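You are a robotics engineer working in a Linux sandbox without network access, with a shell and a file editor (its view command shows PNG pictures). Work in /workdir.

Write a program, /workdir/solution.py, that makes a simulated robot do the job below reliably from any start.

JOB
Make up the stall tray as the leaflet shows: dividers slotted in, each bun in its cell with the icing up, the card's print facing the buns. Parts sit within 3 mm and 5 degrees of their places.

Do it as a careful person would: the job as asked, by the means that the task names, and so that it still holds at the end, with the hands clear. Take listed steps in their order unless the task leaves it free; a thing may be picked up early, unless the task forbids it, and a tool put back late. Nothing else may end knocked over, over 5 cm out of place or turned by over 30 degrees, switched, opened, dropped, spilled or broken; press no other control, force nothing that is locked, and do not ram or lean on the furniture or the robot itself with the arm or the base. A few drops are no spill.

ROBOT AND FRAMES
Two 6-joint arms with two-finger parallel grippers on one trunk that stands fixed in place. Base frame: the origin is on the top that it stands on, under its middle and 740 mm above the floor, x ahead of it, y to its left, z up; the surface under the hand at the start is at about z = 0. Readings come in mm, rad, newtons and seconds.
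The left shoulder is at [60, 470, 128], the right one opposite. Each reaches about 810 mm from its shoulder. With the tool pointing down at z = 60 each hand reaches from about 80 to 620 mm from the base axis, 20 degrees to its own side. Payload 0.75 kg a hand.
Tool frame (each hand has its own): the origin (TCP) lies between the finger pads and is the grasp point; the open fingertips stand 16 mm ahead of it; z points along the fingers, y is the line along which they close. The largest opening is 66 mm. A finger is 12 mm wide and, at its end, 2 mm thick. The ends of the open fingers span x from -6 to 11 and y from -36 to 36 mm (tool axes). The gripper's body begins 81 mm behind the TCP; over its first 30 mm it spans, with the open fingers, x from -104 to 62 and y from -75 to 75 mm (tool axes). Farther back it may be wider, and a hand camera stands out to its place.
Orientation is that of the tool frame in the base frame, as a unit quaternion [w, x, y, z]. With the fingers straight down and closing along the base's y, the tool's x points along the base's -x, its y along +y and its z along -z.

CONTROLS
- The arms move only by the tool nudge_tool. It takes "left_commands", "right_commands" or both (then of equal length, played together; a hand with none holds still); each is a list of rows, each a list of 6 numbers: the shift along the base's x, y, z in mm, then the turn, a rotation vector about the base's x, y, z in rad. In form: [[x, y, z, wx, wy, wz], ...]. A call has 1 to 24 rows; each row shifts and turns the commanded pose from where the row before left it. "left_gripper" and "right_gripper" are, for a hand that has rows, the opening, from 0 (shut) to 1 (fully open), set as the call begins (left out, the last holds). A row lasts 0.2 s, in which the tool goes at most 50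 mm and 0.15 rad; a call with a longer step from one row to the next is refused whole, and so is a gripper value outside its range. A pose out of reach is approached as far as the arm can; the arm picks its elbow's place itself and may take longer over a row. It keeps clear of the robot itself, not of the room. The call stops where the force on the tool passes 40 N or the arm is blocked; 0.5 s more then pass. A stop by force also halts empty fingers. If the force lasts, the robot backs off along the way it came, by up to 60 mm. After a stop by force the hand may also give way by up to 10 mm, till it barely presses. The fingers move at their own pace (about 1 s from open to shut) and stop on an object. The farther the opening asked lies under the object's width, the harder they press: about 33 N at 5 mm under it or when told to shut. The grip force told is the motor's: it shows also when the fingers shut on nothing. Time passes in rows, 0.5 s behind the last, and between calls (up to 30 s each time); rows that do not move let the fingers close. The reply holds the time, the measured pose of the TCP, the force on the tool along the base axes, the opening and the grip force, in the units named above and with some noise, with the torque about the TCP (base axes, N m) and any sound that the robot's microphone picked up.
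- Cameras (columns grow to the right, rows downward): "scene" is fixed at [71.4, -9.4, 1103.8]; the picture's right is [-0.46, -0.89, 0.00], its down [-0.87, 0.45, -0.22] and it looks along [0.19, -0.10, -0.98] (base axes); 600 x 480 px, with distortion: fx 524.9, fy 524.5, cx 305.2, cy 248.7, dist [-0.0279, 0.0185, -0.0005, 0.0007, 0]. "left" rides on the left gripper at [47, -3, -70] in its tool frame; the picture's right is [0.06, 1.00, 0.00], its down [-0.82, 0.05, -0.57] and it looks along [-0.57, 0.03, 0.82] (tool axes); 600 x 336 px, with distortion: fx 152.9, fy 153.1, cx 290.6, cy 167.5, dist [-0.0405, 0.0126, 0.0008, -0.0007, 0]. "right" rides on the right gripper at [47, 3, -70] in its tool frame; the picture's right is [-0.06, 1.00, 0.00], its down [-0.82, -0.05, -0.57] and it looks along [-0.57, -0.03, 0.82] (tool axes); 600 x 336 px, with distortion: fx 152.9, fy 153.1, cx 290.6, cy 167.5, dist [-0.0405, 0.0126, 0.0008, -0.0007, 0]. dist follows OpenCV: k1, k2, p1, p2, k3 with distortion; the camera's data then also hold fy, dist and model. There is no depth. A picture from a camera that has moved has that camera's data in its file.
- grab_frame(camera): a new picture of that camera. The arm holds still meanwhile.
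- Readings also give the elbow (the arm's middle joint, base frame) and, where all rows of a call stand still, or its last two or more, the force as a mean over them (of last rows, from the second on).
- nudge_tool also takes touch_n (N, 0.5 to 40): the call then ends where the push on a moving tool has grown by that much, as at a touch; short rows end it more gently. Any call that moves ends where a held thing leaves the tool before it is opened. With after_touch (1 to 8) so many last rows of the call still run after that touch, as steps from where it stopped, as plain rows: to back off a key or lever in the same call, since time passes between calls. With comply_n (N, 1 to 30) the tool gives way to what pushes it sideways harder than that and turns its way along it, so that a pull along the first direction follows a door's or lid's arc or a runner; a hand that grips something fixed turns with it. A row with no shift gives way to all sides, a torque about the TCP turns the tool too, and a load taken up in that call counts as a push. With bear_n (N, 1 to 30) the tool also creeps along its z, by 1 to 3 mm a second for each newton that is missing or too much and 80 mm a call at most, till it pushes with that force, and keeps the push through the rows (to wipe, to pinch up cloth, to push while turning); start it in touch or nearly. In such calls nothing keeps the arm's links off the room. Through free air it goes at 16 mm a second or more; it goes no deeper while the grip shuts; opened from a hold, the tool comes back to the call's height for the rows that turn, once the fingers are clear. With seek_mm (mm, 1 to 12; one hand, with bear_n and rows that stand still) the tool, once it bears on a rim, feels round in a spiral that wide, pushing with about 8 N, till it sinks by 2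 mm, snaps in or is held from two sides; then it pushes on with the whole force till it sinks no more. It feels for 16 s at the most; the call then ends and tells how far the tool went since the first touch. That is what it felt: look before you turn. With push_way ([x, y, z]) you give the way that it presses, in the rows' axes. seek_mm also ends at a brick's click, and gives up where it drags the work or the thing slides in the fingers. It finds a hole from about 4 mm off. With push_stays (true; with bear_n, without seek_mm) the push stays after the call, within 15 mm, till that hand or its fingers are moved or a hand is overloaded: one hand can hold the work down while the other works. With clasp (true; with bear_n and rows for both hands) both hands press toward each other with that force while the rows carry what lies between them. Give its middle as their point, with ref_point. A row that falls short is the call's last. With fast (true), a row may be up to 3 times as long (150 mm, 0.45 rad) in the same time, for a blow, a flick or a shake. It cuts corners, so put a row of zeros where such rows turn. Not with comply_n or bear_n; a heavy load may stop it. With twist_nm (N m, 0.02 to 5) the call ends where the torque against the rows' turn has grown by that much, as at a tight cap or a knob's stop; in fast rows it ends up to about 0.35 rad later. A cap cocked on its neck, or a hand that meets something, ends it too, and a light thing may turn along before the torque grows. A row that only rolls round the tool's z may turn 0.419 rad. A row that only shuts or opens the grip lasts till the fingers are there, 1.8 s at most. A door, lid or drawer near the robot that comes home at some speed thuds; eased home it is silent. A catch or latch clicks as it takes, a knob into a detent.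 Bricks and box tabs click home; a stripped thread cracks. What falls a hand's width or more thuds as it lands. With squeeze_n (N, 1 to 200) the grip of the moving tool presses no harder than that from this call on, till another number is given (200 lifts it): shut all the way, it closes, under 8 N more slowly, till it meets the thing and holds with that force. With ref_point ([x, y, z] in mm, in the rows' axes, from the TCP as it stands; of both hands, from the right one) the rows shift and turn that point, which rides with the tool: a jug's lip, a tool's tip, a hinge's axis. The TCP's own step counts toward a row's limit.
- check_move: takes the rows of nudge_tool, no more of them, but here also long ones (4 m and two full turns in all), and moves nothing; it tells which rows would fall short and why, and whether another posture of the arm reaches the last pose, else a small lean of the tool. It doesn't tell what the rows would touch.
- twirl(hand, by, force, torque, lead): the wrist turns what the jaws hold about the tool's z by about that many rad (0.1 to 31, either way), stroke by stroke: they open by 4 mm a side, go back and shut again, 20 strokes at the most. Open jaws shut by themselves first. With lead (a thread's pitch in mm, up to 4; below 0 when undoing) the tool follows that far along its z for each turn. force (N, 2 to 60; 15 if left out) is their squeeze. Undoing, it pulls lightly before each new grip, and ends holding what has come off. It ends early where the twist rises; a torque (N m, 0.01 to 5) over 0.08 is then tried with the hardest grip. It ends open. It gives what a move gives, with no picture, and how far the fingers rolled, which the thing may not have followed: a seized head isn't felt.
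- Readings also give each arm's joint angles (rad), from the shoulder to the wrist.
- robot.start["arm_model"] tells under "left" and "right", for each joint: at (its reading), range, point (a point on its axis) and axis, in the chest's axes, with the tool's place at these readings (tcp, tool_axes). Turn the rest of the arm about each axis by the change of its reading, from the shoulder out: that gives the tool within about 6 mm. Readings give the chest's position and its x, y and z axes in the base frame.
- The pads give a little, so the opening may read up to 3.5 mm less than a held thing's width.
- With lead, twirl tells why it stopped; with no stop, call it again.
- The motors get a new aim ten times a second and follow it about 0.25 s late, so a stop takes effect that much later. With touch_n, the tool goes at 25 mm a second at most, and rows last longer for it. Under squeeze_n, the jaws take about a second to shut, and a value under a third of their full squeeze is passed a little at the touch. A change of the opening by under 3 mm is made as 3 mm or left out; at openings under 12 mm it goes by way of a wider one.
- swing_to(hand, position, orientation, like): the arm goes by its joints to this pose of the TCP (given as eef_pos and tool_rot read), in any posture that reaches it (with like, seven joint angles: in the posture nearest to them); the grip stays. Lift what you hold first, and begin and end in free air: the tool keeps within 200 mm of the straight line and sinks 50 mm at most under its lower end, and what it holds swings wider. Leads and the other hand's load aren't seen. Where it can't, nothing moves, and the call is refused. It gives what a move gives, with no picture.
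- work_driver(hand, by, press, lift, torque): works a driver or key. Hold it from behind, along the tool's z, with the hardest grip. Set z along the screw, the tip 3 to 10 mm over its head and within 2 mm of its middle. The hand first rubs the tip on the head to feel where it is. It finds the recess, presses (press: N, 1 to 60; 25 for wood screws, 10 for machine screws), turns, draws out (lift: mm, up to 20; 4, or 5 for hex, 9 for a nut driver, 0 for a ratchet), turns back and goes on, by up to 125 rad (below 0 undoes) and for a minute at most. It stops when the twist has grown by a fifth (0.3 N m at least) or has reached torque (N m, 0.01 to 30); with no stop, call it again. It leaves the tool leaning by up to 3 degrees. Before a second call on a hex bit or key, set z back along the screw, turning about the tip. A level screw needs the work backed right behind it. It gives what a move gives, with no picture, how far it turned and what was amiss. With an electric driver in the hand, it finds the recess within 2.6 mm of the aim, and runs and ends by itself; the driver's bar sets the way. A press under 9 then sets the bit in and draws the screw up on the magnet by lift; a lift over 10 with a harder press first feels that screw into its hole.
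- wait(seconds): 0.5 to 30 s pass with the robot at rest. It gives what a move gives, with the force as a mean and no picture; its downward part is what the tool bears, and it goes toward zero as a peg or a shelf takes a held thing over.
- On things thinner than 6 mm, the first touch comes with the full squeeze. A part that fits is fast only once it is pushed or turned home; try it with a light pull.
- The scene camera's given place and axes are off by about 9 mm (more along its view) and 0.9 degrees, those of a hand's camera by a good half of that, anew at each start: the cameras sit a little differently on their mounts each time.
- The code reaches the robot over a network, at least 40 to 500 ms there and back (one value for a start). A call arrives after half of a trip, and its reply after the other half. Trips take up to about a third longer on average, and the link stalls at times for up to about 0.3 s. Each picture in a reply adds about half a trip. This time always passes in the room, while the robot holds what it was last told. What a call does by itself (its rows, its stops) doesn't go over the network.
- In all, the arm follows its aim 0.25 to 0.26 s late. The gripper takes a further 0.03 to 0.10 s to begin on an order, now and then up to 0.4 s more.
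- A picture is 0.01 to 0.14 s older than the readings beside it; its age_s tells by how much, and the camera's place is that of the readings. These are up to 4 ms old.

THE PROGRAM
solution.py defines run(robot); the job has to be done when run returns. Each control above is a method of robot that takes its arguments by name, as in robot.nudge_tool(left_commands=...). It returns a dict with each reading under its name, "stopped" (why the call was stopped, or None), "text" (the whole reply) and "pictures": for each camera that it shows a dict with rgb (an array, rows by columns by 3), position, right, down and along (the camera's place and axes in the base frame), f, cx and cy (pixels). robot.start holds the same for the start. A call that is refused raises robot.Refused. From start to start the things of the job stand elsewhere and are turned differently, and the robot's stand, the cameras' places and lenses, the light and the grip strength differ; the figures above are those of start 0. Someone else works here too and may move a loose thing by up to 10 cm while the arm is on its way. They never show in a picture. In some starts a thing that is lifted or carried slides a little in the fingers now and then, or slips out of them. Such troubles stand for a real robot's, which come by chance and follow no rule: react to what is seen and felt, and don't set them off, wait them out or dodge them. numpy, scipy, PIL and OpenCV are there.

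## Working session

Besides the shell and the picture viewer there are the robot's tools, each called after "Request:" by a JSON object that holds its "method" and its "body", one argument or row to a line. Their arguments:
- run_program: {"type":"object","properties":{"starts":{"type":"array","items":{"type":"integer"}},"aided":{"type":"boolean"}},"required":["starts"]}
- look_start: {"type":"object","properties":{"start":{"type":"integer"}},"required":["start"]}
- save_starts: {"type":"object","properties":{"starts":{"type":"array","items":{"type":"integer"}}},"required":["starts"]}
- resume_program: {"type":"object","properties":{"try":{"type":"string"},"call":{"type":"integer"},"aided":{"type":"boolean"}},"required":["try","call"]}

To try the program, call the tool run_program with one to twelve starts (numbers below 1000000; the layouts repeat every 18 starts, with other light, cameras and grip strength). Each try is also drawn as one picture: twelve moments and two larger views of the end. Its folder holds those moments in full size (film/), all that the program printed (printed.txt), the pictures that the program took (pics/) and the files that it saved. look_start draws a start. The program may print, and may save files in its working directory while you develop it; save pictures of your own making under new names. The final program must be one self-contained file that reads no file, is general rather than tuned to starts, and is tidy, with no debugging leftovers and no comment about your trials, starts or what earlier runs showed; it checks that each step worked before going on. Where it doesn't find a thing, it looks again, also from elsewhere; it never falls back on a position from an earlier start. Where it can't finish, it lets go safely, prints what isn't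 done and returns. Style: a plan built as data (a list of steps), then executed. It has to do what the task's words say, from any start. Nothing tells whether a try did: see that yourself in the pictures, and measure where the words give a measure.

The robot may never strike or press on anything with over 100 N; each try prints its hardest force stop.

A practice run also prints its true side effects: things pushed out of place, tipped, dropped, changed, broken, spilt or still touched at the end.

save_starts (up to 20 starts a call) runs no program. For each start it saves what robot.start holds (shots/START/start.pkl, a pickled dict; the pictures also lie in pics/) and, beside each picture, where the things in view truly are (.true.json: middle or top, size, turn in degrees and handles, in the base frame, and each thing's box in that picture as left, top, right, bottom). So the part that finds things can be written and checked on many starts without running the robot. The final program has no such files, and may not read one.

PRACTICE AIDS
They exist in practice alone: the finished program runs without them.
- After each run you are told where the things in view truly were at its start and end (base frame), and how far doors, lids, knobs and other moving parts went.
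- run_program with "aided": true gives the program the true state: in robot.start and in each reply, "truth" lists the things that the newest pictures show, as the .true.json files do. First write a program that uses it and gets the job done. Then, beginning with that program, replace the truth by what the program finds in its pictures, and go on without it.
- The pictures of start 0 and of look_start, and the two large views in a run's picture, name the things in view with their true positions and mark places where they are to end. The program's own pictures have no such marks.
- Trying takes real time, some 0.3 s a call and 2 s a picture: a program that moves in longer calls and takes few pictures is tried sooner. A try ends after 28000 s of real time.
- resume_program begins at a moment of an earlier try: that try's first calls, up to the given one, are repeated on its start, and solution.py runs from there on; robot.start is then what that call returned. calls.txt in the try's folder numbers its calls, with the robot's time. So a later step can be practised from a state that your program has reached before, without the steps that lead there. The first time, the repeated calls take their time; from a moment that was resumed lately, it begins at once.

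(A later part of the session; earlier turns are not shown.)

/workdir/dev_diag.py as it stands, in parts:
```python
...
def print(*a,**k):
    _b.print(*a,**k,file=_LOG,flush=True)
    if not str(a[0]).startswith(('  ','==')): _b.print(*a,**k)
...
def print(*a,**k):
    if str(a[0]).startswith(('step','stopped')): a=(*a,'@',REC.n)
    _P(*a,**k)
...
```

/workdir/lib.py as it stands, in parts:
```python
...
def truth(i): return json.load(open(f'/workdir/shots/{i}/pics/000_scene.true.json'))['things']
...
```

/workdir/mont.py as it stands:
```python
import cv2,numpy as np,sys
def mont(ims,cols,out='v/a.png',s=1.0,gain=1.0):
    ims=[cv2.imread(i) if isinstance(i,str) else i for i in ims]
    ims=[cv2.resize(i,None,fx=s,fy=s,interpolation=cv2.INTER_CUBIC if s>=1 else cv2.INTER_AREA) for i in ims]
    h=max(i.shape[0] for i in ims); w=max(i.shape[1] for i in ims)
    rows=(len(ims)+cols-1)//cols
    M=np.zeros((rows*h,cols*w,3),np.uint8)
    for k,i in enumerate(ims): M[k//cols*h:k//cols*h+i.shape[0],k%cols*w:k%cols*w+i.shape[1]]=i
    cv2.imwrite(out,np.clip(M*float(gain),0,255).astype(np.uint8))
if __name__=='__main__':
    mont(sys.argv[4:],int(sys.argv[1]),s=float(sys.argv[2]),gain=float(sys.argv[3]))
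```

```bash
cd /workdir && cat src/g_plates.py
```

```text
# ---------------------------------------------------------------- holding dividers and card

# How deep the fingertips go over the top edge, and where along the plate they may hold it, each with the least lean
# (degrees) at which the camera then sees enough of an end or a notch to set the plate in.
HOLDS = {LONG: (16, {-40: -30, 40: -30, -95: 90, 95: 90}), SHORT: (16, {-30: 10, -60: -30, 30: 90, 60: 90}),
         CARD: (22, {-14: -30, -29: 90, 14: 90, 29: 90})}
# A divider over a level frame on the ground: upright, and fallen to either side.
LIES = [np.eye(4), *(pose((0, side * 11, 2.5), rot(EX * side * np.pi / 2)) for side in (1, -1))]
# How far a plate slides (along, up) and turns in the fingers.
CARRIED, JOLTED, SLIPPED, SWUNG, KNOCKED = np.array([[2.5, 1.2, 0.7], [1.5, 2, 3], [2.5, 7, 4], [1.5, 3, 25],
                                                     [6, 5, 12]]) * [1, 1, DEG]
PINCH_DOUBT = spread(0.01, 0.5, 0.01, 0.5 * DEG, 0.01 * DEG, 0.6 * DEG)
STAND_DOUBT = spread(1.5, 1, 0.3, 0.3 * DEG, 0.1 * DEG, 0.6 * DEG)
GROUND_DOUBT = spread(5, 4, 1.2, 3 * DEG, 0.7 * DEG, 2.5 * DEG)
AIR_DOUBT = spread(6, 7, 7, 1.5 * DEG, 1.5 * DEG, 2 * DEG)
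SEAT_DOUBT = spread(1, 0.4, 3, 0.5 * DEG, 2 * DEG, 0.3 * DEG)


def span(shape, G):
    """The width of a shape between the fingers in a grip G, which is the pose of the tool in the shape's frame."""
    return np.ptp(shape.bounds[:, np.abs(G[:3, 1]).argmax()])


def wide(shape, G):
    """The opening at which the fingers come down over a plate."""
    return span(shape, G) + 19


def shut_on(arm, shape, G):
    return 0.3 * span(shape, G) < arm.opening < 1.1 * span(shape, G) + 2


def by_faces(G):
    return abs(G[1, 1]) > 0.7


def alike(first, second):
    """Whether two grips face the same way along a plate, so that the fingers can slide from one to the other."""
    return first[1, 1] * second[1, 1] > 0


def backed(G, height):
    """A grip drawn back from the plate, square to its length."""
    return moved(G, -height * unit(G[:3, 2] * [0, 1, 1]))


def face_grips(shape):
    """Grips over the top edge, each with what it costs to take the plate so and to set it in so."""
    depth, offsets = HOLDS[shape]
    for offset, way, lean in itertools.product(offsets, (1, -1), (0, 10, -10, 20, -20, 30, -30, 40)):
        G = tool_pose((way * offset, 0, shape.bounds[1, 2] - depth), np.arccos(way), lean * DEG) @ pose(-TIP)
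        off_middle, awkward = abs(offset) / shape.bounds[1, 0], (lean / (15 if shape is CARD else 20)) ** 2
        yield G, off_middle + abs(lean) / 30, off_middle + awkward if lean >= offsets[offset] else np.inf


def edge_grips(shape):
    """Grips on both long edges of a fallen divider, each with its cost."""
    for lie, offset, way, lean in itertools.product(LIES[1:], HOLDS[shape][1], (1, -1), (0, 15, -15, 30)):
        G = tool_pose((way * offset, 0, 0.8 + abs(lean) / 10), np.arccos(way), lean * DEG) @ pose(-TIP)
        yield inv(lie) @ G, abs(offset) / shape.bounds[1, 0] + abs(lean) / 20


class PlateFinder(Mover):
    """Sees dividers and the card: where they stand, in the fingers, and wherever they may have fallen."""

    def spot_plate(self, view, part, near, doubt):
        """How well the picture shows the plate close to the pose near (0 to 1), and its pose."""
        eye, others = self.belief.eye(view), self.others(view, [part])
        fit = Fit(view, part.shape, inv(eye) @ near, doubt, others, NEAR)
        if fit.score < 0.45 or doubt is AIR_DOUBT:
            fit = best_fit(view, part.shape, inv(eye) @ near, doubt, others)
        return fit.score * (fit.count > 25), eye @ fit.T

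    def rested(self, part, T, ceiling):
        """The level pose T, raised and pitched till the plate rests on what is under it, up to a ceiling."""
        middle = part.shape.bounds.mean(0)
        P, above = apply(T, part.shape.points), apply(T, middle) * [1, 1, 0] + 1e5 * EZ
        share = cast_rays(self.bodies([part, *self.arms]), above, P * [1, 1, 0] - above)[0]
        sunk, slopes = np.clip(1e5 * (1 - share), 0, ceiling) - P[:, 2], np.linspace(-0.4, 0.4, 161)
        lifts = (sunk - np.outer(slopes, part.shape.points[:, 0])).max(1)
        best = np.argmin(lifts + np.abs(slopes))
        return raised(moved(T @ pose(middle), np.r_[0, 0, 0, np.cross(T[:3, 0], EZ) * slopes[best]]),
                      lifts[best]) @ pose(-middle)

    def spot_fallen(self, view, part, spot, yaw):
        """Tries each way in which a divider may lie with its middle seen at the spot; gives the best score and pose."""
        eye, others, tried, fits = self.belief.eye(view), self.others(view, [part]), [], []
        ray = spot - eye[:3, 3]
        for lie, ceiling in itertools.product(LIES, (FLOOR, 50)):
            middle = spot
            for _ in range(3):
                T = self.rested(part, flat(*middle[:2], 0, yaw) @ lie, ceiling)
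                middle = eye[:3, 3] + ray * (apply(T, part.shape.bounds.mean(0))[2] - eye[2, 3]) / ray[2]
            if not any(np.allclose(T, other, atol=0.03) for other in tried):
                tried.append(T)
                doubt = adjoint(inv(lie)) @ GROUND_DOUBT @ adjoint(inv(lie)).T
                fits += [Fit(view, part.shape, inv(eye) @ T, doubt, others, stages) for stages in (NEAR, WIDE)]
        fit = max(fits, key=lambda fit: fit.score * min(fit.count, 70))
        return fit.score * (fit.count > 50), eye @ fit.T

    def find_plates(self, view):
        """Looks for each lost plate where it was taken from, and for a divider also all over the picture."""
        for part in [part for part in self.on("lost") if isinstance(part.shape, Plate)]:
            carrier, at = part.home
            options = [(*self.spot_plate(view, part, self.frame(carrier) @ at, STAND_DOUBT), carrier)]
            if part.shape is not CARD:
                known = [(LEAFLET, T) for T in self.leaflets] + self.bodies(self.arms)[len(self.found):]
                for shape, T in known:
                    view.hide(apply(inv(self.belief.eye(view)) @ T, box_points(shape.bounds.T, 30)), 1)
                spots = TopView(view, self.belief.eye(view), 15).strips(part.shape)
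                self.mask(view)
                options += [(*self.spot_fallen(view, part, raised(T, 15)[:3, 3], yaw_of(T)), "table") for T in spots]
            score, T, on = max(options, key=lambda option: option[0] + 0.03 * (option[2] != "table"))
            if score > 0.55:
                part.on, part.at = on, inv(self.frame(on)) @ T

    def find_plate(self, view, part, doubt):
        """Brings the pose of a plate that is to be grasped up to date, and gives it."""
        carrier, before = self.see(view, part.on) if part.on in self.found else self.frame(part.on), self.where(part)
        if part.on == "table" and part.shape is not CARD:
            score, T = self.spot_fallen(view, part, apply(before, part.shape.bounds.mean(0)), yaw_of(before))
        else:
            score, T = self.spot_plate(view, part, carrier @ part.at, doubt)
        if score > 0.4:
            part.at = inv(carrier) @ T
        elif part.on not in self.arms:
            self.lose(part)
        if score <= 0.4 or np.linalg.norm(gap(T, before) / [40, 40, 40, 0.4, 0.4, 0.4]) > 1:
            raise Trouble(f"the {part.name} is not where it was")
        return T

    def track(self, view, part, doubt):
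        """Brings the pose of a plate in the fingers up to date: as pinched, near its last pose, or rarely far off."""
        def square(at):
            return Fit(view, part.shape, inv(arm.mount) @ at, PINCH_DOUBT, None, NEAR[1:]).T

        arm, pad = self.arms[part.on], apply(inv(part.gripped_at), PAD) * [1, 0, 1]
        guesses = [(0, CARRIED, 0), (part.slid, doubt, 0), (part.slid, SLIPPED, 3), (part.slid, SWUNG, 3),
                   (part.slid, KNOCKED, 6)]
        along, up, turn = move = Strip(view, part.shape, square(part.gripped_at)).slide(pad, guesses)
        loose = up < -7 or abs(turn) > 9 * DEG if doubt is JOLTED else up < -4.5 or abs(turn) > 4.5 * DEG
        if loose or not shut_on(arm, part.shape, inv(part.at)):
            raise Trouble(f"the {part.name} has slipped in the fingers")
        part.at = arm.mount @ square(part.gripped_at @ pose(pad + (along, 0, up), rot(EY * turn)) @ pose(-pad))
        if np.linalg.norm((move - part.slid) / [2.5, 3, 1.5 * DEG]) > 1:
            part.slid = move


class PlateHandler(PlateFinder):
    """Takes plates up, changes the grip on them and passes them from hand to hand."""

    def pinch(self, arm, part, T):
        """Shuts the fingers on the plate, which is at T and comes square between them."""
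        arm.set_opening(0, squeeze_n=200)
        at, middle = inv(self.frame(arm.side)) @ T, part.shape.bounds.mean(0)
        if not shut_on(arm, part.shape, inv(at)):
            arm.set_opening(wide(part.shape, inv(at)))
            raise Trouble(f"the fingers did not shut on the {part.name}")
        across = at[:3, np.abs(at[1, :3]).argmax()]
        at = pose(TIP, rot(np.cross(across, EY * np.sign(across[1])))) @ pose(-TIP) @ at
        if part.on in self.found:
            part.home = part.on, part.at
        part.on, part.slid = arm.side, np.zeros(3)
        part.at = part.gripped_at = moved(at, -EY * apply(at, middle)[1])

    def look_aslant(self, arm, T, across, opening):
        """A picture from beside the tool pose T, on that side of a plate where the hand has more room."""
        def cost(T):
            q, other = self.belief.joints(arm, T), self.other(arm)
            crowded = self.apart(arm, [q], opening, other, other.q, other.opening)[0] < MARGIN
            return min(self.strain(arm, T, opening, above=0), 9) + 9 * crowded

        options = [(cost(moved(T, way * 45 * across)) + 4 * (way == 0), way) for way in (1, -1, 0)]
        self.travel(arm, moved(T, min(options)[1] * 45 * across), opening)
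        return self.look(arm.side)

    def grasp_plate(self, arm, part, G):
        """Brings the open fingers down over the plate by sight and shuts them; on its edges, down to the ground."""
        depth, opening, T = HOLDS[part.shape][0], wide(part.shape, G), self.where(part)
        if part.on in self.arms:
            back = moved(backed(G, depth + 45), 15 * np.sign(G[0, 3]) * EX)
            T = self.find_plate(self.look_aslant(arm, T @ back, T[:3, 1], opening), part, AIR_DOUBT)
        self.travel(arm, T @ backed(G, depth + 45), opening)
        for height, speed in ((depth + 10, STEADY), (0 if by_faces(G) else -2.5, GENTLE)):
            T = self.find_plate(self.look(arm.side), part, STAND_DOUBT)
            self.glide(arm, T @ backed(G, height), speed)
        self.pinch(arm, part, T)

    def take_plate(self, arm, part, G):
        self.park(self.other(arm))
        self.grasp_plate(arm, part, G)
        self.rise(arm, 35, GENTLE)

    def standing_place(self, arm, part, grips):
        """A pose for the plate on the bare table, near the hand, where that reaches the grips."""
        def reached(T):
            return all(within(self.belief.joints(arm, raised(T @ G, z)), 0.1) for G in grips for z in (0, 140))

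        lie = min(LIES, key=lambda lie: (lie @ grips[0])[2, 2])
        places = [flat(x, y, 0, yaw * DEG) for x in range(110, 540, 35) for y in range(-455, 456, 35)
                  for yaw in range(0, 360, 20)]
        reach, here = part.shape.bounds[1, 0] + 10, self.frame(arm.side)
        P = np.vstack([apply(T, np.linspace((-reach, 0, 15), (reach, 0, 15), 11)) for T in places])
        rooms = np.minimum(self.clearance(P, list(self.arms), floor=False), self.leeway(P)).reshape(len(places), -1)
        options = [(np.linalg.norm(gap(T @ lie @ grips[0], here) * [1, 1, 0, 0, 0, 40]) / 200 - min(room, 50) / 15,
                    T @ lie) for T, room in zip(places, rooms.min(1)) if room > 15]
        options = (option for option in sorted(options, key=first) if reached(option[1]))
        options = [(cost + sum(self.strain(arm, T @ G, wide(part.shape, G), [part]) for G in grips), T)
                   for cost, T in itertools.islice(options, 60)]
        cost, T = min(options, key=first, default=(np.inf, None))
        if cost == np.inf:
            raise Trouble(f"there is no room on the table for the {part.name}")
        return T

    def stand_up(self, arm, part, T):
        """Lets the plate down onto the table at T, between loose fingers.

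        It comes down on an arc about its far corner and settles by itself, however it has slid or swung."""
        G = inv(part.gripped_at)
        tool = raised(T @ G, HOLDS[part.shape][0] - 8 if by_faces(G) else 3)
        spoke = apply(tool, PAD) - apply(T, -np.sign(G[0, 3]) * part.shape.bounds[1] * EX)
        hinge, low = unit(np.cross(spoke, EZ)), np.arcsin(unit(spoke)[2])
        turns = np.linspace(min(np.pi / 2 - low, 0.85), 0, 8)
        arc = [moved(tool, rot(hinge * turn) @ spoke - spoke) for turn in turns]
        self.carry(arm, arc[0])
        self.glide(arm, arc[0])
        arm.follow(paced(arm, np.array([arm.q, *(self.belief.joints(arm, step) for step in arc[1:])]), 1.5 * GENTLE))
        arm.set_opening(span(part.shape, G) + 5)
        here = self.frame(arm.side) @ part.gripped_at
        part.on, part.at = "table", raised(here, T[2, 3] - here[2, 3])

    def regrip(self, arm, part, G):
        """Changes to the grip G on the table."""
        self.park(self.other(arm))
        self.stand_up(arm, part, self.standing_place(arm, part, [inv(part.gripped_at), G]))
        self.glide(arm, part.at @ G, GENTLE)
        self.pinch(arm, part, part.at)
        self.rise(arm, 35, GENTLE)

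    def meeting(self, part, giver, given, taken):
        """A pose of the plate, low over the table, at which both hands have room and reach their grips with ease."""
        taker, options, opening = self.other(giver), [], wide(part.shape, taken)
        hand = np.vstack([HOUSING, *(finger_points(width) for width in (0, 22, 40))])
        if spatial.cKDTree(apply(given, hand)).query(apply(taken, hand), distance_upper_bound=24)[0].min() < 24:
            return None
        _, side, up = -unit(given[:3, 2] * [0, 1, 1]) - unit(taken[:3, 2] * [0, 1, 1])
        for x, y, z, yaw in itertools.product((180, 250, 320), (-70, 0, 70), (60, 110), range(0, 360, 30)):
            T = flat(x, y, z, yaw * DEG) @ pose(R=rot(EX * np.arctan2(side, up)))
            a, b = self.belief.joints(giver, T @ given), self.belief.joints(taker, T @ taken)
            if within(a, 0.15) and within(b, 0.15):
                options.append((abs(a[3]) + abs(b[3]) - min(a[2], b[2], 1.2) + z / 100, T, a, b))
        for _, T, a, b in sorted(options, key=first)[:25]:
            if (self.room(giver, [a], wide(part.shape, given), [apply(inv(given), part.hull)], [part])[0] > MARGIN
                    and self.room(taker, [b], opening, (), [part])[0] > MARGIN
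                    and self.apart(giver, [a], span(part.shape, given), taker, b, opening)[0] > 8):
                return T
        return None

    def passing(self, part, giver, given, then=None):
        """The other hand's grip, facing as the grip then does, and the plate's pose for a hand-over; or None."""
        for taken, _, _ in sorted(face_grips(part.shape), key=lambda grip: grip[1]):
            meeting = self.meeting(part, giver, given, taken) if then is None or alike(taken, then) else None
            if meeting is not None:
                return taken, meeting
        return None

    def hand_over(self, part, G, meeting):
        giver, given = self.arms[part.on], inv(part.at)
        taker = self.other(giver)
        self.park(taker)
        self.carry(giver, meeting @ given)
        self.glide(giver, meeting @ given)
        if by_faces(given):
            self.track(self.look(giver.side), part, CARRIED)
        self.grasp_plate(taker, part, G)
        giver.set_opening(wide(part.shape, given))
        self.glide(giver, self.frame(giver.side) @ pose(-40 * EZ))

    def set_upright(self, part):
        """Takes a fallen divider by its edges and passes it to the other hand, which takes it by its faces."""
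        if part.on in self.arms:
            takes = [(0, self.arms[part.on], inv(part.at))]
        else:
            takes = [(cost + self.strain(arm, self.where(part) @ G, wide(part.shape, G), [part]), arm, G)
                     for arm in self.arms.values() for G, cost in edge_grips(part.shape)]
        for cost, giver, G in sorted(takes, key=first):
            passing = self.passing(part, giver, G) if cost < np.inf else None
            if passing:
                if part.on not in self.arms:
                    self.take_plate(giver, part, G)
                return self.hand_over(part, *passing)
        raise Trouble(f"no grip takes up the fallen {part.name}")


# ---------------------------------------------------------------- slotting them in
# A stance is a plate's pose against its seat: its shift toward the end nearer the fingers, how far that end and the
# other are aside, and their heights. The near end goes into its slot first, slides to the slot's end, the far end
# follows, and then both sink. Each stage is a list of stances, with the rows to take to each and how it sways there.

DEPTH = RIM - FLOOR
POISED = np.array([-2.2, 0, 0, DEPTH + 4, DEPTH + 18])
STAGES = (
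    [((-2.2, 0, 0, DEPTH - 7, DEPTH + 8), 16, (0, 1, 0, 0, 0))],
    [((1.8, 0, 0, DEPTH - 7, DEPTH + 4), 7, (0, 0, 0, 0, 0)),
     ((1.8, 0, 0, DEPTH - 9, DEPTH - 6), 16, (0, 0, 1.3, 0, 0))],
    [((0.3, 0, 0, 6, 6), 10, (1, 0, 0, 0, 0)), ((0, 0, 0, -3, -3), 10, (0.7, 0.4, 0.4, 0, 0))],
)
SEAT_OPENING = 14.0


def tool_for(shape, G, stance):
    """The pose of the tool, in a seat's frame, that gives a plate held in the grip G a stance."""
    along, near_y, far_y, near_z, far_z = stance
    way, length = np.sign(G[0, 3]), 2 * shape.bounds[1, 0]
    return twist([way * along, (near_y + far_y) / 2, (near_z + far_z) / 2,
                  0, way * (far_z - near_z) / length, way * (near_y - far_y) / length]) @ G


class PlateSetter(PlateHandler):
    """Slots dividers and the card into the tray."""

    def plan_plate(self, part, seats):
        """The hand and grip to take the plate, those to set it in, the seat, and a hand-over if one is needed."""
        here, grips, takes, sets = self.where(part), list(face_grips(part.shape)), [], []
        for arm, (G, taking, setting) in itertools.product(self.arms.values(), grips):
            if part.on not in self.arms:
                takes.append((taking + self.strain(arm, here @ G, wide(part.shape, G), [part]), arm, G))
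            elif part.on == arm.side and alike(G, part.at):
                takes.append((taking, arm, G))
            for seat in seats if setting < np.inf else ():
                goal = self.frame("tray") @ seat
                if within(self.belief.joints(arm, goal @ tool_for(part.shape, G, POISED))):
                    sets.append((setting + self.strain(arm, goal @ G, SEAT_OPENING, [part]), arm, G, seat))
        plans, tried = [], set()
        for (taking, giver, given), (setting, setter, last, seat) in itertools.product(takes, sets):
            detour = 6 if giver is not setter else 0 if given is last else 3 if alike(given, last) else np.inf
            if taking + detour + setting < np.inf:
                plans.append((taking + detour + setting, giver, given, setter, last, seat))
        for _, giver, given, setter, last, seat in sorted(plans, key=first):
            key = (giver.side, id(given), alike(given, last))
            passing = None if giver is setter or key in tried else self.passing(part, giver, given, last)
            if giver is setter or passing:
                return giver, given, setter, last, seat, passing
            tried.add(key)
        raise Trouble(f"no grip takes the {part.name} to its place")

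    def stance(self, part, goal):
        way = int(np.sign(inv(part.at)[0, 3]))
        ends = np.outer([way, -way], part.shape.bounds[1] * EX)
        near, far = apply(inv(goal) @ self.where(part), ends) - ends
        return np.array([way * (near[0] + far[0]) / 2, near[1], far[1], near[2], far[2]])

    def sway(self, arm, part, goal, stage, size):
        """Leads the plate through a stage, swaying by that size so that it finds its slots."""
        stances = [self.stance(part, goal)]
        for stance, rows, sway in stage:
            t = np.arange(1, rows + 1)
            swing = size * np.sin(0.9 * t) * np.minimum((rows - t) / 3, 1)
            stances += list(stances[-1] + np.outer(np.minimum(1.3 * t / rows, 1), stance - stances[-1])
                            + np.outer(swing, sway))
        poses = [goal @ tool_for(part.shape, inv(part.at), stance) for stance in stances[1:]]
        arm.follow(np.array([self.belief.joints(arm, T) for T in poses]))
        self.belief.loosen("tray", 2, 0.5 * DEG)

    def lower(self, arm, part, seat):
        """Works the plate into its slots, choosing each stage by what the hand's camera shows."""
        tries = np.zeros(len(STAGES))
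        for _ in range(13):
            view = self.look(arm.side)
            self.track(view, part, JOLTED if tries.any() else CARRIED)
            goal = self.see(view, "tray") @ seat
            along, aside, _, near, far = self.stance(part, goal)
            if tries[2] and max(near, far) < 5.5:
                return
            stage = 0 if near > DEPTH - 3.5 or abs(aside) > 2.5 or along < -5 else 1 if far > DEPTH - 3 else 2
            if tries[stage] == 3:
                break
            if stage == 0:
                poised = goal @ tool_for(part.shape, inv(part.at), POISED)
                if near > DEPTH + 9:
                    self.glide(arm, *((raised(poised, 20), STEADY) if near > DEPTH + 40 else (poised, GENTLE)))
                    continue
                end = apply(part.at, np.sign(inv(part.at)[0, 3]) * part.shape.bounds[1] * EX)
                self.settle(arm, poised, end, (0.9, 3))
            tries[stage] += 1
            self.sway(arm, part, goal, STAGES[stage], 0.2 + 0.7 * tries[stage])
        raise Trouble(f"the {part.name} does not go into its slots")

    def check_plate(self, arm, part, seat):
        """Looks from beside the plate whether it sits in its seat."""
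        across = (self.frame("tray") @ seat)[:3, 1]
        view = self.look_aslant(arm, raised(self.frame(arm.side), 25), across, wide(part.shape, np.eye(4)))
        self.lose(part)
        tray = self.see(view, "tray")
        score, T = self.spot_plate(view, part, tray @ seat, SEAT_DOUBT)
        if score < 0.42:
            raise Trouble(f"the {part.name} is not seen in the tray")
        part.on, part.at = "tray", inv(tray) @ T
        ends = np.outer(part.shape.bounds[:, 0], EX)
        if np.any(np.abs(apply(inv(seat) @ part.at, ends) - ends) > (3, 2.5, 5)):
            raise Trouble(f"the {part.name} does not sit in its slots")
        part.at = seat

    def slot_in(self, part, place):
        """The whole step for a divider or the card."""
        if not (by_faces(part.at) if part.on in self.arms else self.where(part)[2, 2] > 0.75):
            self.set_upright(part)
        seats = [place] if part.shape is CARD else [place, place @ flat(0, 0, 0, np.pi)]
        giver, given, arm, last, seat, passing = self.plan_plate(part, seats)
        sure = part.on == "stand" or part.on in self.arms
        (self.regrip if part.on in self.arms else self.take_plate)(giver, part, given)
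        if passing:
            self.hand_over(part, *passing)
        if passing or last is not given or not sure:
            self.regrip(arm, part, last)
        self.carry(arm, self.frame("tray") @ seat @ inv(part.at))
        self.lower(arm, part, seat)
        arm.set_opening(SEAT_OPENING)
        part.on, part.at = part.home = "tray", seat
        self.rise(arm, HOLDS[part.shape][0] + 22)
        self.check_plate(arm, part, seat)
```

```bash
cd /workdir && cat build.sh dev_diag.py devlog.py lib.py ed.py; ls; ls runs 2>/dev/null | tail -30
```

```text
#!/bin/bash
# ./build.sh            -> final solution.py
# ./build.sh dev FILE.. -> solution.py with dev logging and FILEs appended
cd /workdir
cat src/*.py > solution.py
if [ "$1" = dev ]; then shift; cat "$@" devlog.py >> solution.py; fi
python3 -m py_compile solution.py && wc -l solution.py


# ======== dev diagnostics (truth is only printed, never used)
def _things():
    t=getattr(REC,'truth',None)
    if isinstance(t,dict): t=t.get('things',t)
    return t or []
def _true_tray():
    for t in _things():
        if 'tray' in t['name']: return flat(*t['centre'][:2],0,t['yaw']*DEG)@flat(0,-8)
def _true_rel(name,near):
    Tt=_true_tray()
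    c=[(apply(inv(Tt),t['centre']),t) for t in _things() if name in t['name'] and 'stand' not in t['name']] if Tt is not None else []
    return min(c,key=lambda c:np.linalg.norm(c[0]-near)) if c else (None,None)
def _mid(part): return part.shape.bounds.mean(0)
def _wrap(cls,name,after):
    f=getattr(cls,name)
    def g(self,*a,**k):
        r=f(self,*a,**k); after(self,r,*a,**k); return r
    setattr(cls,name,g)
def _seen(self,tray,view):
    for part in self.on(view.camera):
        T=inv(tray)@self.where(part); p=apply(T,_mid(part)); q,t=_true_rel(part.name,p)
        print('     %d seen %s'%(REC.n,p),'tilt %.1f'%np.degrees(np.arccos(T[2,2])),'' if q is None else 'true-seen %s tilt %s'%((q-p).round(1),t.get('tilt')),getattr(part,'_d',np.zeros(0)).round(1))
_wrap(PlateHandler,'see_tray',_seen)
_sw=PlateHandler.sway
def _sway(s,arm,part,goal,stage,size):
    a=s.stance(part,goal); _sw(s,arm,part,goal,stage,size); print('    ',REC.n,'stage',STAGES.index(stage),a.round(1),'->',s.stance(part,goal).round(1))
PlateHandler.sway=_sway
_wrap(PlateHandler,'track',lambda s,r,view,part,doubt:setattr(part,'_d',untwist(inv(part._at0)@part.at)[[0,2,4]]*[1,1,57]))
_wrap(PlateHandler,'pinch',lambda s,r,arm,part,T:setattr(part,'_at0',part.at))
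_wrap(Mover,'settle',lambda s,r,arm,T,p,slack:print('    ',REC.n,'settle',(apply(s.frame(arm.side),p)-apply(T,p)).round(1)) if slack[0]<1 else 0)
import sys as _sys, pickle as _pk
_SNAP=open('snaps.pkl','wb')
def _snap(s,v,camera):
    _pk.dump((REC.n,dict(x=s.belief.x,P=s.belief.P,found=s.found,leaflets=s.leaflets,arms={k:(a.q,a.opening,a.mount) for k,a in s.arms.items()},
        parts=[(p.name,p.on,p.at,p.gripped_at) for p in s.parts],cam=camera,caller=_sys._getframe(2).f_code.co_name,truth=_things())),_SNAP); _SNAP.flush()
_wrap(Bench,'look',_snap)
def _spot(s,T,view,part,near,doubt):
    if T is None: print('    ',REC.n,'spot',part.name,None); return
    d=untwist(inv(near)@T)*[1,1,1,57,57,57]
    if part.on in s.arms: return
    print('    ',REC.n,'spot',part.name,part.on,d if isinstance(part.shape,Solid) else gap(T,near)[:3])
_wrap(PlateHandler,'spot_plate',_spot); _wrap(BunHandler,'spot_bun',_spot)
def _chk(s,r,arm,part,place):
    q,t=_true_rel(part.name,place[:3,3]); print('    ',REC.n,'check',gap(part.at,place)[:3],'true',None if q is None else q-place[:3,3])
_wrap(BunHandler,'set_in_cell',_chk)
_wrap(BunHandler,'take_bun',lambda s,r,arm,part,G,T:print('    ',REC.n,'took',arm.side,'open',arm.opening,'at',part.at[:3,3],'F',REC.last[arm.side+'_gripper_force']))
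_wrap(PlateHandler,'take_plate',lambda s,r,arm,part,G:print('    ',REC.n,'took',arm.side,'open',arm.opening,'slip',untwist(G@part.at)*[1,1,1,57,57,57]))
_wrap(Worker,'choose',lambda s,r,n:print('== step',n+1,r.name,r.on,'t',REC.t,'call',REC.n))
_wrap(Mover,'get_bearings',lambda s,r:print('lost after survey',[p.name for p in s.on('lost')],'leaflets',len(s.leaflets),'card yaw',round(yaw_of(s.parts[1].at),1)))
def _judge(s,r):
    REC.grab_frame(camera='scene'); o=[]; ok=True
    for _,name,place in PLAN:
        m=apply(place,(LONG if 'long' in name else SHORT if 'short' in name else CARD).bounds.mean(0)) if 'bun' not in name else place[:3,3]
        q,t=_true_rel(name,m)
        if q is None: o.append(name[:2]+'?'); continue
        e=np.linalg.norm(q-m); ok&=e<3 and t.get('tilt',0)<5; o.append('%s%.1f'%(name[:2],e)+('/%s'%t['tilt'] if t.get('tilt') else ''))
    print('JUDGE',ok,*o)
_wrap(Worker,'finish',_judge)
import builtins as _b
_LOG=open('diag.txt','w')
def print(*a,**k):
    _b.print(*a,**k,file=_LOG,flush=True)
    if not str(a[0]).startswith(('  ','==')): _b.print(*a,**k)
_P=print
def print(*a,**k):
    if str(a[0]).startswith(('step','stopped')): a=(*a,'@',REC.n)
    _P(*a,**k)
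def _desc(G): return '%s%+d/%+d'%('+' if G[0,0]<0 else '-',apply(G,TIP)[0],round(np.degrees(np.arcsin(G[2,0]))*-1))
_wrap(PlateHandler,'plan_plate',lambda s,r,part,seats:print('    ',REC.n,'plan',r[0].side,_desc(r[1]),r[5] and _desc(r[5][0]),r[2].side,_desc(r[3])))
_wrap(PlateHandler,'regrip',lambda s,r,arm,part,G:print('    ',REC.n,'regrip',arm.side,'at',s.where(part)[:2,3],'open',arm.opening,'slip',untwist(G@part.at)*[1,1,1,57,57,57]))
_wrap(PlateHandler,'stand_up',lambda s,r,arm,part,T:print('    ',REC.n,'stood',gap(part.at,T)*[1,1,1,57,57,57],'tip z',apply(s.frame(arm.side),TIP)[2]))


# ======== dev logging
import pickle as _pickle, time as _time, traceback as _tb
np.set_printoptions(precision=2, suppress=True, linewidth=190)
class _Rec:
    def __init__(s, robot):
        s.r = robot; s.start = robot.start; s.Refused = robot.Refused; s.log = []; s.n = 0; s.t = 0; s.last = robot.start
        s.f = open('log.pkl', 'wb'); s.put('start', {}, robot.start)
    def put(s, m, k, r):
        r = dict(r); r['pictures'] = {c: dict(p, rgb=cv2.imencode('.png', p['rgb'])[1].tobytes()) for c, p in r.get('pictures', {}).items()}
        _pickle.dump((m, k, r), s.f); s.f.flush()
    def __getattr__(s, m):
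        def call(**k):
            r = getattr(s.r, m)(**k); s.n += 1; s.t = r.get('time', s.t); s.put(m, k, r)
            if 'time' in r: s.last = r
            if 'truth' in r: s.truth = r['truth']
            if r.get('stopped') or 'sound' in r.get('text', '') or 'heard' in r.get('text', ''):
                print('  !! call', s.n, r.get('stopped'), [l for l in r['text'].split('\n') if not l.startswith(('left_', 'right_', 'chest', 'time'))])
            return r
        return call
_run = run
REC = None
def run(robot):
    global REC
    REC = _Rec(robot); t = _time.time()
    try: _run(REC)
    finally: print('calls', REC.n, 'robot time', REC.t, 'real', round(_time.time() - t), 'cpu', round(_time.process_time()))
import os; os.environ["OMP_NUM_THREADS"]=os.environ["OPENBLAS_NUM_THREADS"]="1"
import glob,pickle,json,time,sys
for f in sorted(glob.glob('/workdir/src/*.py')): exec(compile(open(f).read(),f,'exec'))
from mont import mont
np.set_printoptions(precision=2,suppress=True,linewidth=190)
def start(i): return pickle.load(open(f'/workdir/shots/{i}/start.pkl','rb'))
def truth(i): return json.load(open(f'/workdir/shots/{i}/pics/000_scene.true.json'))['things']
class Dummy:
    def __init__(s,st): s.start=st
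def draw(view,fits,s=2,gain=1.3,mask=True):
    im=np.clip(view.image[...,::-1]*gain,0,255)
    if mask: im[view.free==0]=im[view.free==0]*.7+[50,0,0]
    im=cv2.resize(im.astype(np.uint8),None,fx=s,fy=s,interpolation=cv2.INTER_CUBIC)
    for f in fits:
        if len(f.points)==0: continue
        uv=(view.project(apply(f.T,f.points))+.5)*s-.5
        for p,w in zip(uv,f.found): cv2.circle(im,(int(p[0]*8),int(p[1]*8)),6,(0,int(255*w),int(255*(1-w))),-1,cv2.LINE_AA,3)
    return im
def load(run):
    d=sorted(glob.glob(f'/workdir/runs/{run}'))[-1]; f=open(d+'/log.pkl','rb'); L=[]
    while True:
        try: m,k,r=pickle.load(f)
        except (EOFError,pickle.UnpicklingError): return L
        for p in r['pictures'].values(): p['rgb']=cv2.imdecode(np.frombuffer(p['rgb'],np.uint8),1)
        L.append((m,k,r))
class Replay:
    def __init__(s,L): s.L=L; s.start=L[0][2]; s.i=0; s.Refused=type('Refused',(Exception,),{})
    def __getattr__(s,m):
        def call(**k):
            s.i+=1
            if s.i>=len(s.L): raise SystemExit('log ended')
            if s.L[s.i][0]!=m: raise SystemExit(f'diverged at {s.i}: {m} vs {s.L[s.i][0]}')
            return s.L[s.i][2]
        return call
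def views(L,b):
    """steps through a log, keeping the bench's arms up"""
    for n,(m,k,r) in enumerate(L):
        if 'time' in r:
            for a in b.arms.values(): a.read(r)
        if m=='grab_frame':
            b.robot=type('R',(),{'grab_frame':staticmethod(lambda camera:r)}); yield n,b.look(k['camera'])
def restore(L,S,n,cls=None):
    """a worker in the state it had at picture n, and that picture"""
    b=(cls or Worker)(Dummy(L[0][2])); s=S[n]; b.belief.x,b.belief.P,b.found,b.leaflets=s['x'].copy(),s['P'].copy(),set(s['found']),list(s['leaflets'])
    for k,a in b.arms.items(): a.q,a.opening,a.mount=s['arms'][k]
    for p,(_,on,at,doubt) in zip(b.parts,s['parts']): p.on,p.at,p.gripped_at=on,at,doubt
    v=View(s['cam'],L[n][2]['pictures'][s['cam']]); b.mask(v); return b,v
def snaps(run):
    if os.path.exists(f'/workdir/runs/{run}/snap.pkl'): return pickle.load(open(f'/workdir/runs/{run}/snap.pkl','rb'))
    f=open(f'/workdir/runs/{run}/snaps.pkl','rb'); S={}
    while True:
        try: n,s=pickle.load(f); S[n]=s
        except (EOFError,pickle.UnpicklingError): return S
cv2.setNumThreads(1)
def bunset(f):
    C=pickle.load(open(f,'rb'))
    for c in C:
        v=View(c['cam'],dict(c['pic'],rgb=cv2.imdecode(c['pic']['rgb'],1))); v.free=np.unpackbits(c['free']).reshape(v.free.shape); c['v']=v
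        c['others']=[(globals()[s],T) for s,T in c['others']]
    return C
import sys
def rep(f,a,b,n=1):
    p='/workdir/src/'+f; s=open(p).read()
    assert s.count(a)==n,(f,a,s.count(a)); open(p,'w').write(s.replace(a,b))
def between(f,a,z,b):
    """replace from the start of a up to (not including) z"""
    p='/workdir/src/'+f; s=open(p).read(); assert s.count(a)==1,(f,a,s.count(a)); i=s.index(a); j=len(s) if z is None else s.index(z,i+1)
    open(p,'w').write(s[:i]+b+s[j:])
__pycache__
build.sh
buns1.pkl
buns2.pkl
buns3.pkl
bunset.py
calls.py
dev_diag.py
dev_ins.py
dev_survey.py
devlog.py
ed.py
exp.py
fing0.pkl
fing1.pkl
fing2.pkl
fing3.pkl
fit005.pkl
inhand.pkl
inhand2.pkl
kin.py
lib.py
mont.py
moves.py
o1.txt
o2.txt
pics
pl1.pkl
pl2.pkl
pl3.pkl
plateset.py
rep.py
runs
shots
show.py
slips.py
solution.py
src
src_012
src_013
start0
strip.py
surv.pkl
t1.py
t10.py
t11.py
t12.py
t13.py
t14.py
t15.py
t16.py
t17.py
t18.py
t19.py
t2.py
t20.py
t21.py
t22.py
t23.py
t24.py
t25.py
t26.py
t27.py
t28.py
t29.py
t3.py
t30.py
t31.py
t32.py
t33.py
t34.py
t35.py
t36.py
t37.py
t38.py
t39.py
t4.py
t40.py
t41.py
t42.py
t43.py
t44.py
t45.py
t46.py
t47.py
t48.py
t49.py
t5.py
t50.py
t51.py
t52.py
t53.py
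t54.py
t55.py
t6.py
t7.py
t8.py
t9.py
v
vis0.py
008_start6
008_start7
008_start8
008_start9
009_start0
009_start4
010_start0
010_start10
010_start4
010_start6
011_start0
011_start10
011_start4
011_start6
012_start1
012_start10
012_start2
012_start3
012_start5
012_start6
012_start7
012_start9
013_start1
013_start14
013_start2
013_start3
013_start6
013_start7
013_start8
013_start9
```

```bash
cd /workdir && grep -n -A8 "def see_tray" src_013/*.py; grep -n -A6 "^def holds" src_013/*.py; cat t49.py; cat t18.py; cat t40.py | head -40; cat show.py; cat calls.py; cat moves.py
```

```text
src_013/g_plates.py:236:    def see_tray(self, view):
src_013/g_plates.py-237-        tray = self.sight(view, "tray")
src_013/g_plates.py-238-        if tray is None:
src_013/g_plates.py-239-            raise Trouble("the tray is not where it was")
src_013/g_plates.py-240-        return tray
src_013/g_plates.py-241-
src_013/g_plates.py-242-    def sway(self, arm, part, goal, stage, size):
src_013/g_plates.py-243-        """Leads the plate through a stage, swaying by that size so that it finds its slots."""
src_013/g_plates.py-244-        stances = [self.stance(part, goal)]
src_013/g_plates.py:27:def holds(arm, part):
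src_013/g_plates.py-28-    """Whether the opening is that of fingers shut on the part."""
src_013/g_plates.py-29-    width = np.ptp(part.shape.bounds[:, 1])
src_013/g_plates.py-30-    return 0.3 * width < arm.opening < 1.1 * width + 2
src_013/g_plates.py-31-
src_013/g_plates.py-32-
src_013/g_plates.py-33-def tool_for(shape, G, stance):
from t18 import *
for i in map(int,sys.argv[1:]):
    b=setup(i,Worker); o=[]; t=time.time()
    for n,(act,name,seat) in enumerate(PLAN[:5]):
        part=b.choose(n); w=''
        try:
            g,G,s,H,seat,M=b.plan_plate(part,[seat] if part.shape is CARD else[seat,seat@flat(0,0,0,np.pi)])
            w=g.side[0]+desc(G)+('' if M is None else '>'+s.side[0]+desc(M[0]))+('' if H is G and M is None else '~'+desc(H))
            part.on,part.at=s.side,inv(H if M is None and H is G else G if M is None else M[0]); q=s.q; s.q=b.belief.joints(s,raised(b.frame('tray')@seat@H,80))
            T=b.standing_place(s,part,[inv(part.at),H]); w+='@%d,%d'%tuple(T[:2,3]); s.q=q
        except Trouble as e: w+=' NONE'
        o.append(w); part.on,part.at='tray',seat
    print(i,'%.0fs'%(time.time()-t),'  '.join(o),flush=True)
from lib import *
def setup(i,cls):
    b=cls(Dummy(start(i))); th={t['name']:t for t in truth(i)}; tr=th['wooden stall tray']; l=th['long divider']
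    b.belief.put('tray',flat(*tr['centre'][:2],0,tr['yaw']*DEG)@flat(0,-8)); b.belief.put('stand',flat(*l['centre'][:2],0,l['yaw']*DEG)@flat(0,-60)); b.found={'tray','stand'}
    lf=th.get('leaflet'); foot={6:(556,-165),9:(500,-72),10:(523,-235)}.get(i) or (lf['centre'][0]-96,lf['centre'][1])
    b.leaflets=[flat(*foot)@LEAFLET_LEAN]
    for t in truth(i):
        if t['name'] in BUNS:
            p=next(p for p in b.on('lost') if p.name==t['name']); p.on,p.at='table',flat(*t['centre'])
    for a in b.arms.values(): a.q=a.inverse(b.aside(a))
    b.to_clutter=np.full(b.charted.shape,200.)
    return b
def desc(G): return '%s%+d/%+d'%('+' if G[0,0]<0 else '-',apply(G,TIP)[0],round(np.degrees(np.arcsin(G[2,0]))*-1))
if __name__=='__main__':
  for i in map(int,sys.argv[1:]):
    b=setup(i,Worker); o=[]; t=time.time()
    for n,(act,name,seat) in enumerate(PLAN):
        part=b.choose(n)
        try:
          if act=='slot_in':
            g,G,s,H,seat,M=b.plan_plate(part,[seat] if part.shape is CARD else[seat,seat@flat(0,0,0,np.pi)])
            o.append(g.side[0]+desc(G)+('' if M is None else '>'+s.side[0]+desc(H)))
          else:
            w=''
            for k in range(3):
                arm,G,here,there,direct=b.plan_bun(part,(b.frame('tray')@seat)[:3,3]); w+=arm.side[0]+desc(G).split('/')[1]+':%.1f,%.1f'%(b.strain(arm,here@G,62,[part],HOVER),b.strain(arm,there@G,62,[part],HOVER))
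                if direct: break
                part.at=there; w+='@%d,%d>'%tuple(there[:2,3])
            o.append(w)
        except Trouble as e: o.append('NONE')
        part.on,part.at='tray',seat
    print(i,'%.0fs'%(time.time()-t),'  '.join(o),flush=True)
from lib import *
SH=[LONG,CARD,SHORT,SHORT,SHORT]
def sets(*fs):
    C=[q for f in fs for q in pickle.load(open(f,'rb'))]
    for q in C:
        for p in q['pics']:
            p['v']=View(p['cam'],dict(p['pic'],rgb=cv2.imdecode(p['pic']['rgb'],1))); p['v'].free=np.unpackbits(p['free']).reshape(p['v'].free.shape)
    return C
def holder(q):
    part=Part('p',SH[q['k']],q['pics'][0]['cam'],q['at0']); part.gripped_at=q['at0']
    return part,type('B',(),{'arms':{part.on:type('A',(),{'mount':q['mount'],'opening':np.ptp(part.shape.bounds[:,1])-1})}})()
def handed(q): return q['pics'][0]['caller']=='hand_over'
def ev(C,most=7,verbose=True):
    E=[]; sw=0
    for i,q in enumerate(C):
        part,me=holder(q); o=[]
        if handed(q): continue
        for p in [p for p in q["pics"] if p["caller"] not in("take_plate","lift_plate")][:most]:
            try: PlateHandler.track(me,p['v'],part,JOLTED if p['jolt'] else CARRIED)
            except Trouble: o.append('%d SWUNG/%s'%(p['n'],p['tilt'])); sw+=1; continue
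            tilt=np.degrees(np.arccos(min(part.at[:3,2]@p['up'],1))); dt=tilt-p['tilt'] if p['tilt'] is not None else 0
            e=np.zeros(3) if p['true'] is None else apply(inv(part.at),p['true'])-part.shape.bounds.mean(0)
            if p['true'] is not None: E.append((q['k']==1,e[0],e[2],dt))
            if max(abs(e[0]),abs(e[2]))>2.2 or abs(dt)>2.5: o.append('%d%s(%.0f,%.0f,%.0f/%s)'%(p['n'],'J'*p['jolt'],e[0],e[2],tilt,p['tilt']))
        if o and verbose: print(q['run'][1:].replace('_start',':'),'LCSSS'[q['k']],part.on[0],'lean %.0f'%np.degrees(np.arccos(-q['at0'][2,2])),*o)
    E=np.array(E)
    for k in (0,1): print('card' if k else 'div',(E[:,0]==k).sum(),np.percentile(np.abs(E[E[:,0]==k,1:]),[75,95],0).ravel(),'mean',E[E[:,0]==k,1:].mean(0),end=' ')
    print('swung',sw)
def swing(C):
    """belief turned back by a: the plate seems to have swung by a"""
    for a in (-25,-15,15,25):
        hit={0:[],1:[],2:[]}
        for q in C:
            if handed(q): continue
            for p in q['pics'][:2]:
                part,me=holder(q); way=np.sign(inv(q['at0'])[0,3]); pad=apply(inv(q['at0']),TIP-7*EZ)*[1,0,1]
                part.at=part.gripped_at=q['at0']@pose(pad,rot(EY*way*a*DEG))@pose(-pad)
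                try: PlateHandler.track(me,p['v'],part,CARRIED); hit[min(q['k'],2)].append(0)
                except Trouble: hit[min(q['k'],2)].append(1)
        print(a,{k:'%d/%d'%(sum(h),len(h)) for k,h in hit.items()})
"""show.py run:n,n [u0 u1 v0 v1 scale cols]: pictures with the kit drawn as believed just before"""
from lib import *
ims=[]; A=[a for a in sys.argv[1:] if ':' in a]; o=[int(a) for a in sys.argv[1:] if ':' not in a] or [0,600,0,336,1,2]
for a in A:
    run,ns=a.split(':'); L=load(run); S=snaps(run)
    for n in map(int,ns.split(',')):
        b,v=restore(L,S,n); s=o[4]; im=draw(v,[],s,1.4,False); back=inv(b.belief.eye(v))
        B=[(sh,back@T) for sh,T in b.bodies()]
        for k,(sh,T) in enumerate(B):
            if T[2,3]<0 or (isinstance(sh,Dome) and T[2,3]<40): continue
            P=sh.outline(v,T,B[:k]+B[k+1:])[0]
            for p in (v.project(apply(T,P))+.5)*s-.5: cv2.circle(im,(int(p[0]*8),int(p[1]*8)),4 if s<3 else 7,(255,255,0),-1,cv2.LINE_AA,3)
        im=im[s*o[2]:s*o[3],s*o[0]:s*o[1]].copy(); cv2.putText(im,str(n),(3,15),0,.5,(0,255,255)); ims.append(im)
mont(ims,o[5])
"""calls.py RUN a b [thing]: calls with tool readings and the truth of a thing"""
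from lib import *
L=load(sys.argv[1])
for n in range(int(sys.argv[2]),int(sys.argv[3])+1):
    m,k,r=L[n]; side=next((s for s in ('left','right') if s+'_commands' in k),k.get('hand',k.get('camera')))
    o=[n,m[:5],side,{a:(len(b) if 'comm' in a else round(b,2)) for a,b in k.items() if 'comm' in a or 'grip' in a or 'squ' in a}]
    if side+'_eef_pos' in r: o+=[r[side+'_eef_pos'],'open',r[side+'_opening'],'F',r[side+'_wrist_force'],'t',r['time']]
    t=r.get('truth'); t=t.get('things',t) if isinstance(t,dict) else t
    if len(sys.argv)>4: o+=[(x['centre'],x['yaw'],x.get('tilt')) for x in t or [] if sys.argv[4] in x['name'] and (len(sys.argv)<6 or abs(x['centre'][2]-17)>1)]
    print(*o)
"""moves.py RUN...: things whose true place changes by over 4 mm while no hand is believed to hold or take them"""
from lib import *
for run in sys.argv[1:]:
    S=snaps(run); known={}; 
    for n in sorted(S):
        held=[p[0] for p in S[n]['parts'] if p[1] in('left','right')]
        for t in S[n]['truth']:
            if not any(k in t['name'] for k in('tray','stand','bun','leaflet')): continue
            c=np.array(t['centre']); K=known.setdefault(t['name'],[])
            d=[np.linalg.norm(k[1]-c) for k in K]
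            if d and min(d)<4: K[np.argmin(d)]=(n,c) if 'bun' not in t['name'] else (n,K[np.argmin(d)][1]); continue
            if 'bun' in t['name']:
                if c[2]<23 and len(K)>=2 and t['name'] not in held or (t['tilt']>15 and t['name'] not in held): print(run[4:],n,S[n]['caller'],t['name'],c,'tilt',t['tilt'],'before',[(k[0],k[1][:2].tolist()) for k in K[:2]])
                if c[2]<23 or t['tilt']>15: K.append((n,c))
            else:
                if K: print(run[4:],t['name'],K[0],'->',n,S[n]['caller'],c)
                K[:]=[(n,c)]
```

```bash
cd /workdir && cat runs/013_start2/diag.txt | sed -n '/step 6/,/step 9/p' | head -70; ls runs/013_start2; python3 -c "
from lib import *
for t in truth(0): print(t)
" | cut -c1-260
```

```text
== step 6 strawberry bun table t 412.4 call 166
     169 spot strawberry bun table [-0.02 -0.05  0.05]
     171 spot strawberry bun table [ 0.96 -0.25  0.23]
     175 took right open 50.5 at [ 3.23 -0.05  7.78] F 2.3
     178 seen [-111.2    21.77   79.31] tilt 1.2 true-seen [0.2 0.2 0.7] tilt 3 []
     180 seen [-106.07   34.36   39.54] tilt 0.5 true-seen [0.1 0.6 0.5] tilt 2 []
     181 settle [ 0.2  0.2 -1.4]
     182 seen [-107.16   36.09   25.44] tilt 0.1 true-seen [0.2 0.9 0.6] tilt 2 []
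     183 settle [ 0.7 -0.  -1.4]
     186 spot strawberry bun tray [ 0.46 -0.64  0.04]
     186 check [0.64 0.46 0.04] true [0. 1. 0.]
== step 7 vanilla bun table t 458.7 call 186
     190 spot vanilla bun table [-0.01  0.   -0.01]
     192 spot vanilla bun table [ 0.11 -0.1   0.06]
     196 took left open 49.6 at [ 1.68 -0.04  4.61] F 3.2
     198 seen [-37.27  36.65  81.74] tilt 0.4 true-seen [-0.7  0.3  0.3] tilt 0 []
     200 seen [-37.26  33.82  36.36] tilt 0.4 true-seen [ 0.3  0.2 -0.4] tilt 1 []
     206 settle [ 0.4 -0.2  0.3]
     207 seen [-35.79  36.55  27.17] tilt 0.1 true-seen [-0.2 -0.6 -0.2] tilt 0 []
     207 settle [ 0.5 -0.2  0.7]
     210 spot vanilla bun tray [ 0.86 -0.68  0.04]
     210 check [0.68 0.86 0.04] true [0. 1. 0.]
== step 8 pandan bun table t 521.4 call 210
     213 spot pandan bun table [ 0.02  0.02 -0.  ]
     215 spot pandan bun table [0.51 0.28 0.2 ]
     219 took right open 50.2 at [ 2.6  -0.09  6.26] F 2.3
     221 seen [37.55 34.57 83.05] tilt 0.7 true-seen [ 0.5  0.4 -0.1] tilt 0 []
     223 seen [36.05 34.67 37.58] tilt 0.3 true-seen [-0.   0.3  0.4] tilt 1 []
     224 settle [ 0.2  0.1 -0.2]
     225 seen [36.93 36.37 26.61] tilt 0.1 true-seen [0.1 0.6 0.4] tilt 0 []
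     227 settle [ 0.1  0.  -0.7]
     230 spot pandan bun tray [ 0.3  -1.12  0.02]
     230 check [1.12 0.3  0.03] true [1. 0. 0.]
== step 9 chocolate bun table t 565.8 call 230
calls.txt
diag.txt
film
film.png
log.pkl
pics
printed.txt
snaps.pkl
solution.py
{'name': 'wooden stall tray', 'centre': [308.0, 5.0, 14.0], 'size': [307.0, 179.0, 28.0], 'yaw': -4.0, 'tilt': 0, 'foot_top_z': [0.0, 28.0], 'box': [198, 184, 328, 347]}
{'name': 'long divider', 'centre': [413.0, 321.0, 17.0], 'size': [292.0, 5.0, 22.0], 'yaw': 6.0, 'tilt': 0, 'foot_top_z': [6.0, 28.0], 'box': [75, 228, 142, 344]}
{'name': 'short divider', 'centre': [347.0, 274.0, 17.0], 'size': [148.0, 5.0, 22.0], 'yaw': 6.0, 'tilt': 0, 'foot_top_z': [6.0, 28.0], 'box': [121, 272, 155, 328]}
{'name': 'short divider', 'centre': [351.0, 234.0, 17.0], 'size': [148.0, 5.0, 22.0], 'yaw': 6.0, 'tilt': 0, 'foot_top_z': [6.0, 28.0], 'box': [138, 262, 167, 311]}
{'name': 'short divider', 'centre': [355.0, 194.0, 17.0], 'size': [148.0, 5.0, 22.0], 'yaw': 6.0, 'tilt': 0, 'foot_top_z': [6.0, 28.0], 'box': [154, 253, 179, 292]}
{'name': 'stall card', 'centre': [510.0, 250.0, 41.0], 'size': [80.0, 3.0, 70.0], 'yaw': 6.0, 'tilt': 0, 'foot_top_z': [6.0, 76.0], 'box': [102, 209, 132, 247]}
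{'name': 'strawberry bun', 'centre': [320.0, -454.0, 19.0], 'size': [56.0, 56.0, 38.0], 'yaw': -5.0, 'tilt': 0, 'foot_top_z': [0.0, 38.0], 'box': [432, 155, 459, 180]}
{'name': 'vanilla bun', 'centre': [328.0, -542.0, 19.0], 'size': [56.0, 56.0, 38.0], 'yaw': 99.0, 'tilt': 0, 'foot_top_z': [0.0, 38.0], 'box': [474, 154, 484, 161]}
{'name': 'pandan bun', 'centre': [106.0, -192.0, 19.0], 'size': [56.0, 56.0, 38.0], 'yaw': -151.0, 'tilt': 0, 'foot_top_z': [0.0, 38.0], 'box': [374, 292, 401, 319]}
{'name': 'chocolate bun', 'centre': [482.0, -165.0, 19.0], 'size': [56.0, 56.0, 38.0], 'yaw': -102.0, 'tilt': 0, 'foot_top_z': [0.0, 38.0], 'box': [284, 149, 309, 174]}
{'name': 'pandan bun', 'centre': [395.0, -303.0, 19.0], 'size': [56.0, 56.0, 38.0], 'yaw': -165.0, 'tilt': 0, 'foot_top_z': [0.0, 38.0], 'box': [356, 159, 382, 181]}
{'name': 'chocolate bun', 'centre': [270.0, -321.0, 19.0], 'size': [56.0, 56.0, 38.0], 'yaw': 11.0, 'tilt': 0, 'foot_top_z': [0.0, 38.0], 'box': [390, 200, 416, 225]}
{'name': 'strawberry bun', 'centre': [331.0, -171.0, 19.0], 'size': [56.0, 56.0, 38.0], 'yaw': -109.0, 'tilt': 0, 'foot_top_z': [0.0, 38.0], 'box': [317, 206, 342, 231]}
{'name': 'vanilla bun', 'centre': [521.0, -341.0, 19.0], 'size': [56.0, 56.0, 38.0], 'yaw': -104.0, 'tilt': 0, 'foot_top_z': [0.0, 38.0], 'box': [345, 102, 370, 127]}
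{'name': 'divider stand', 'centre': [419.0, 261.0, 12.0], 'size': [156.0, 300.0, 24.0], 'yaw': -84.0, 'tilt': 0, 'foot_top_z': [0.0, 24.0], 'box': [72, 198, 183, 350]}
{'name': 'leaflet', 'centre': [639.0, -80.0, 133.0], 'size': [420.0, 193.0, 265.0], 'yaw': -90.0, 'tilt': 0, 'foot_top_z': [0.0, 265.0], 'box': [95, -2, 334, 197]}
```

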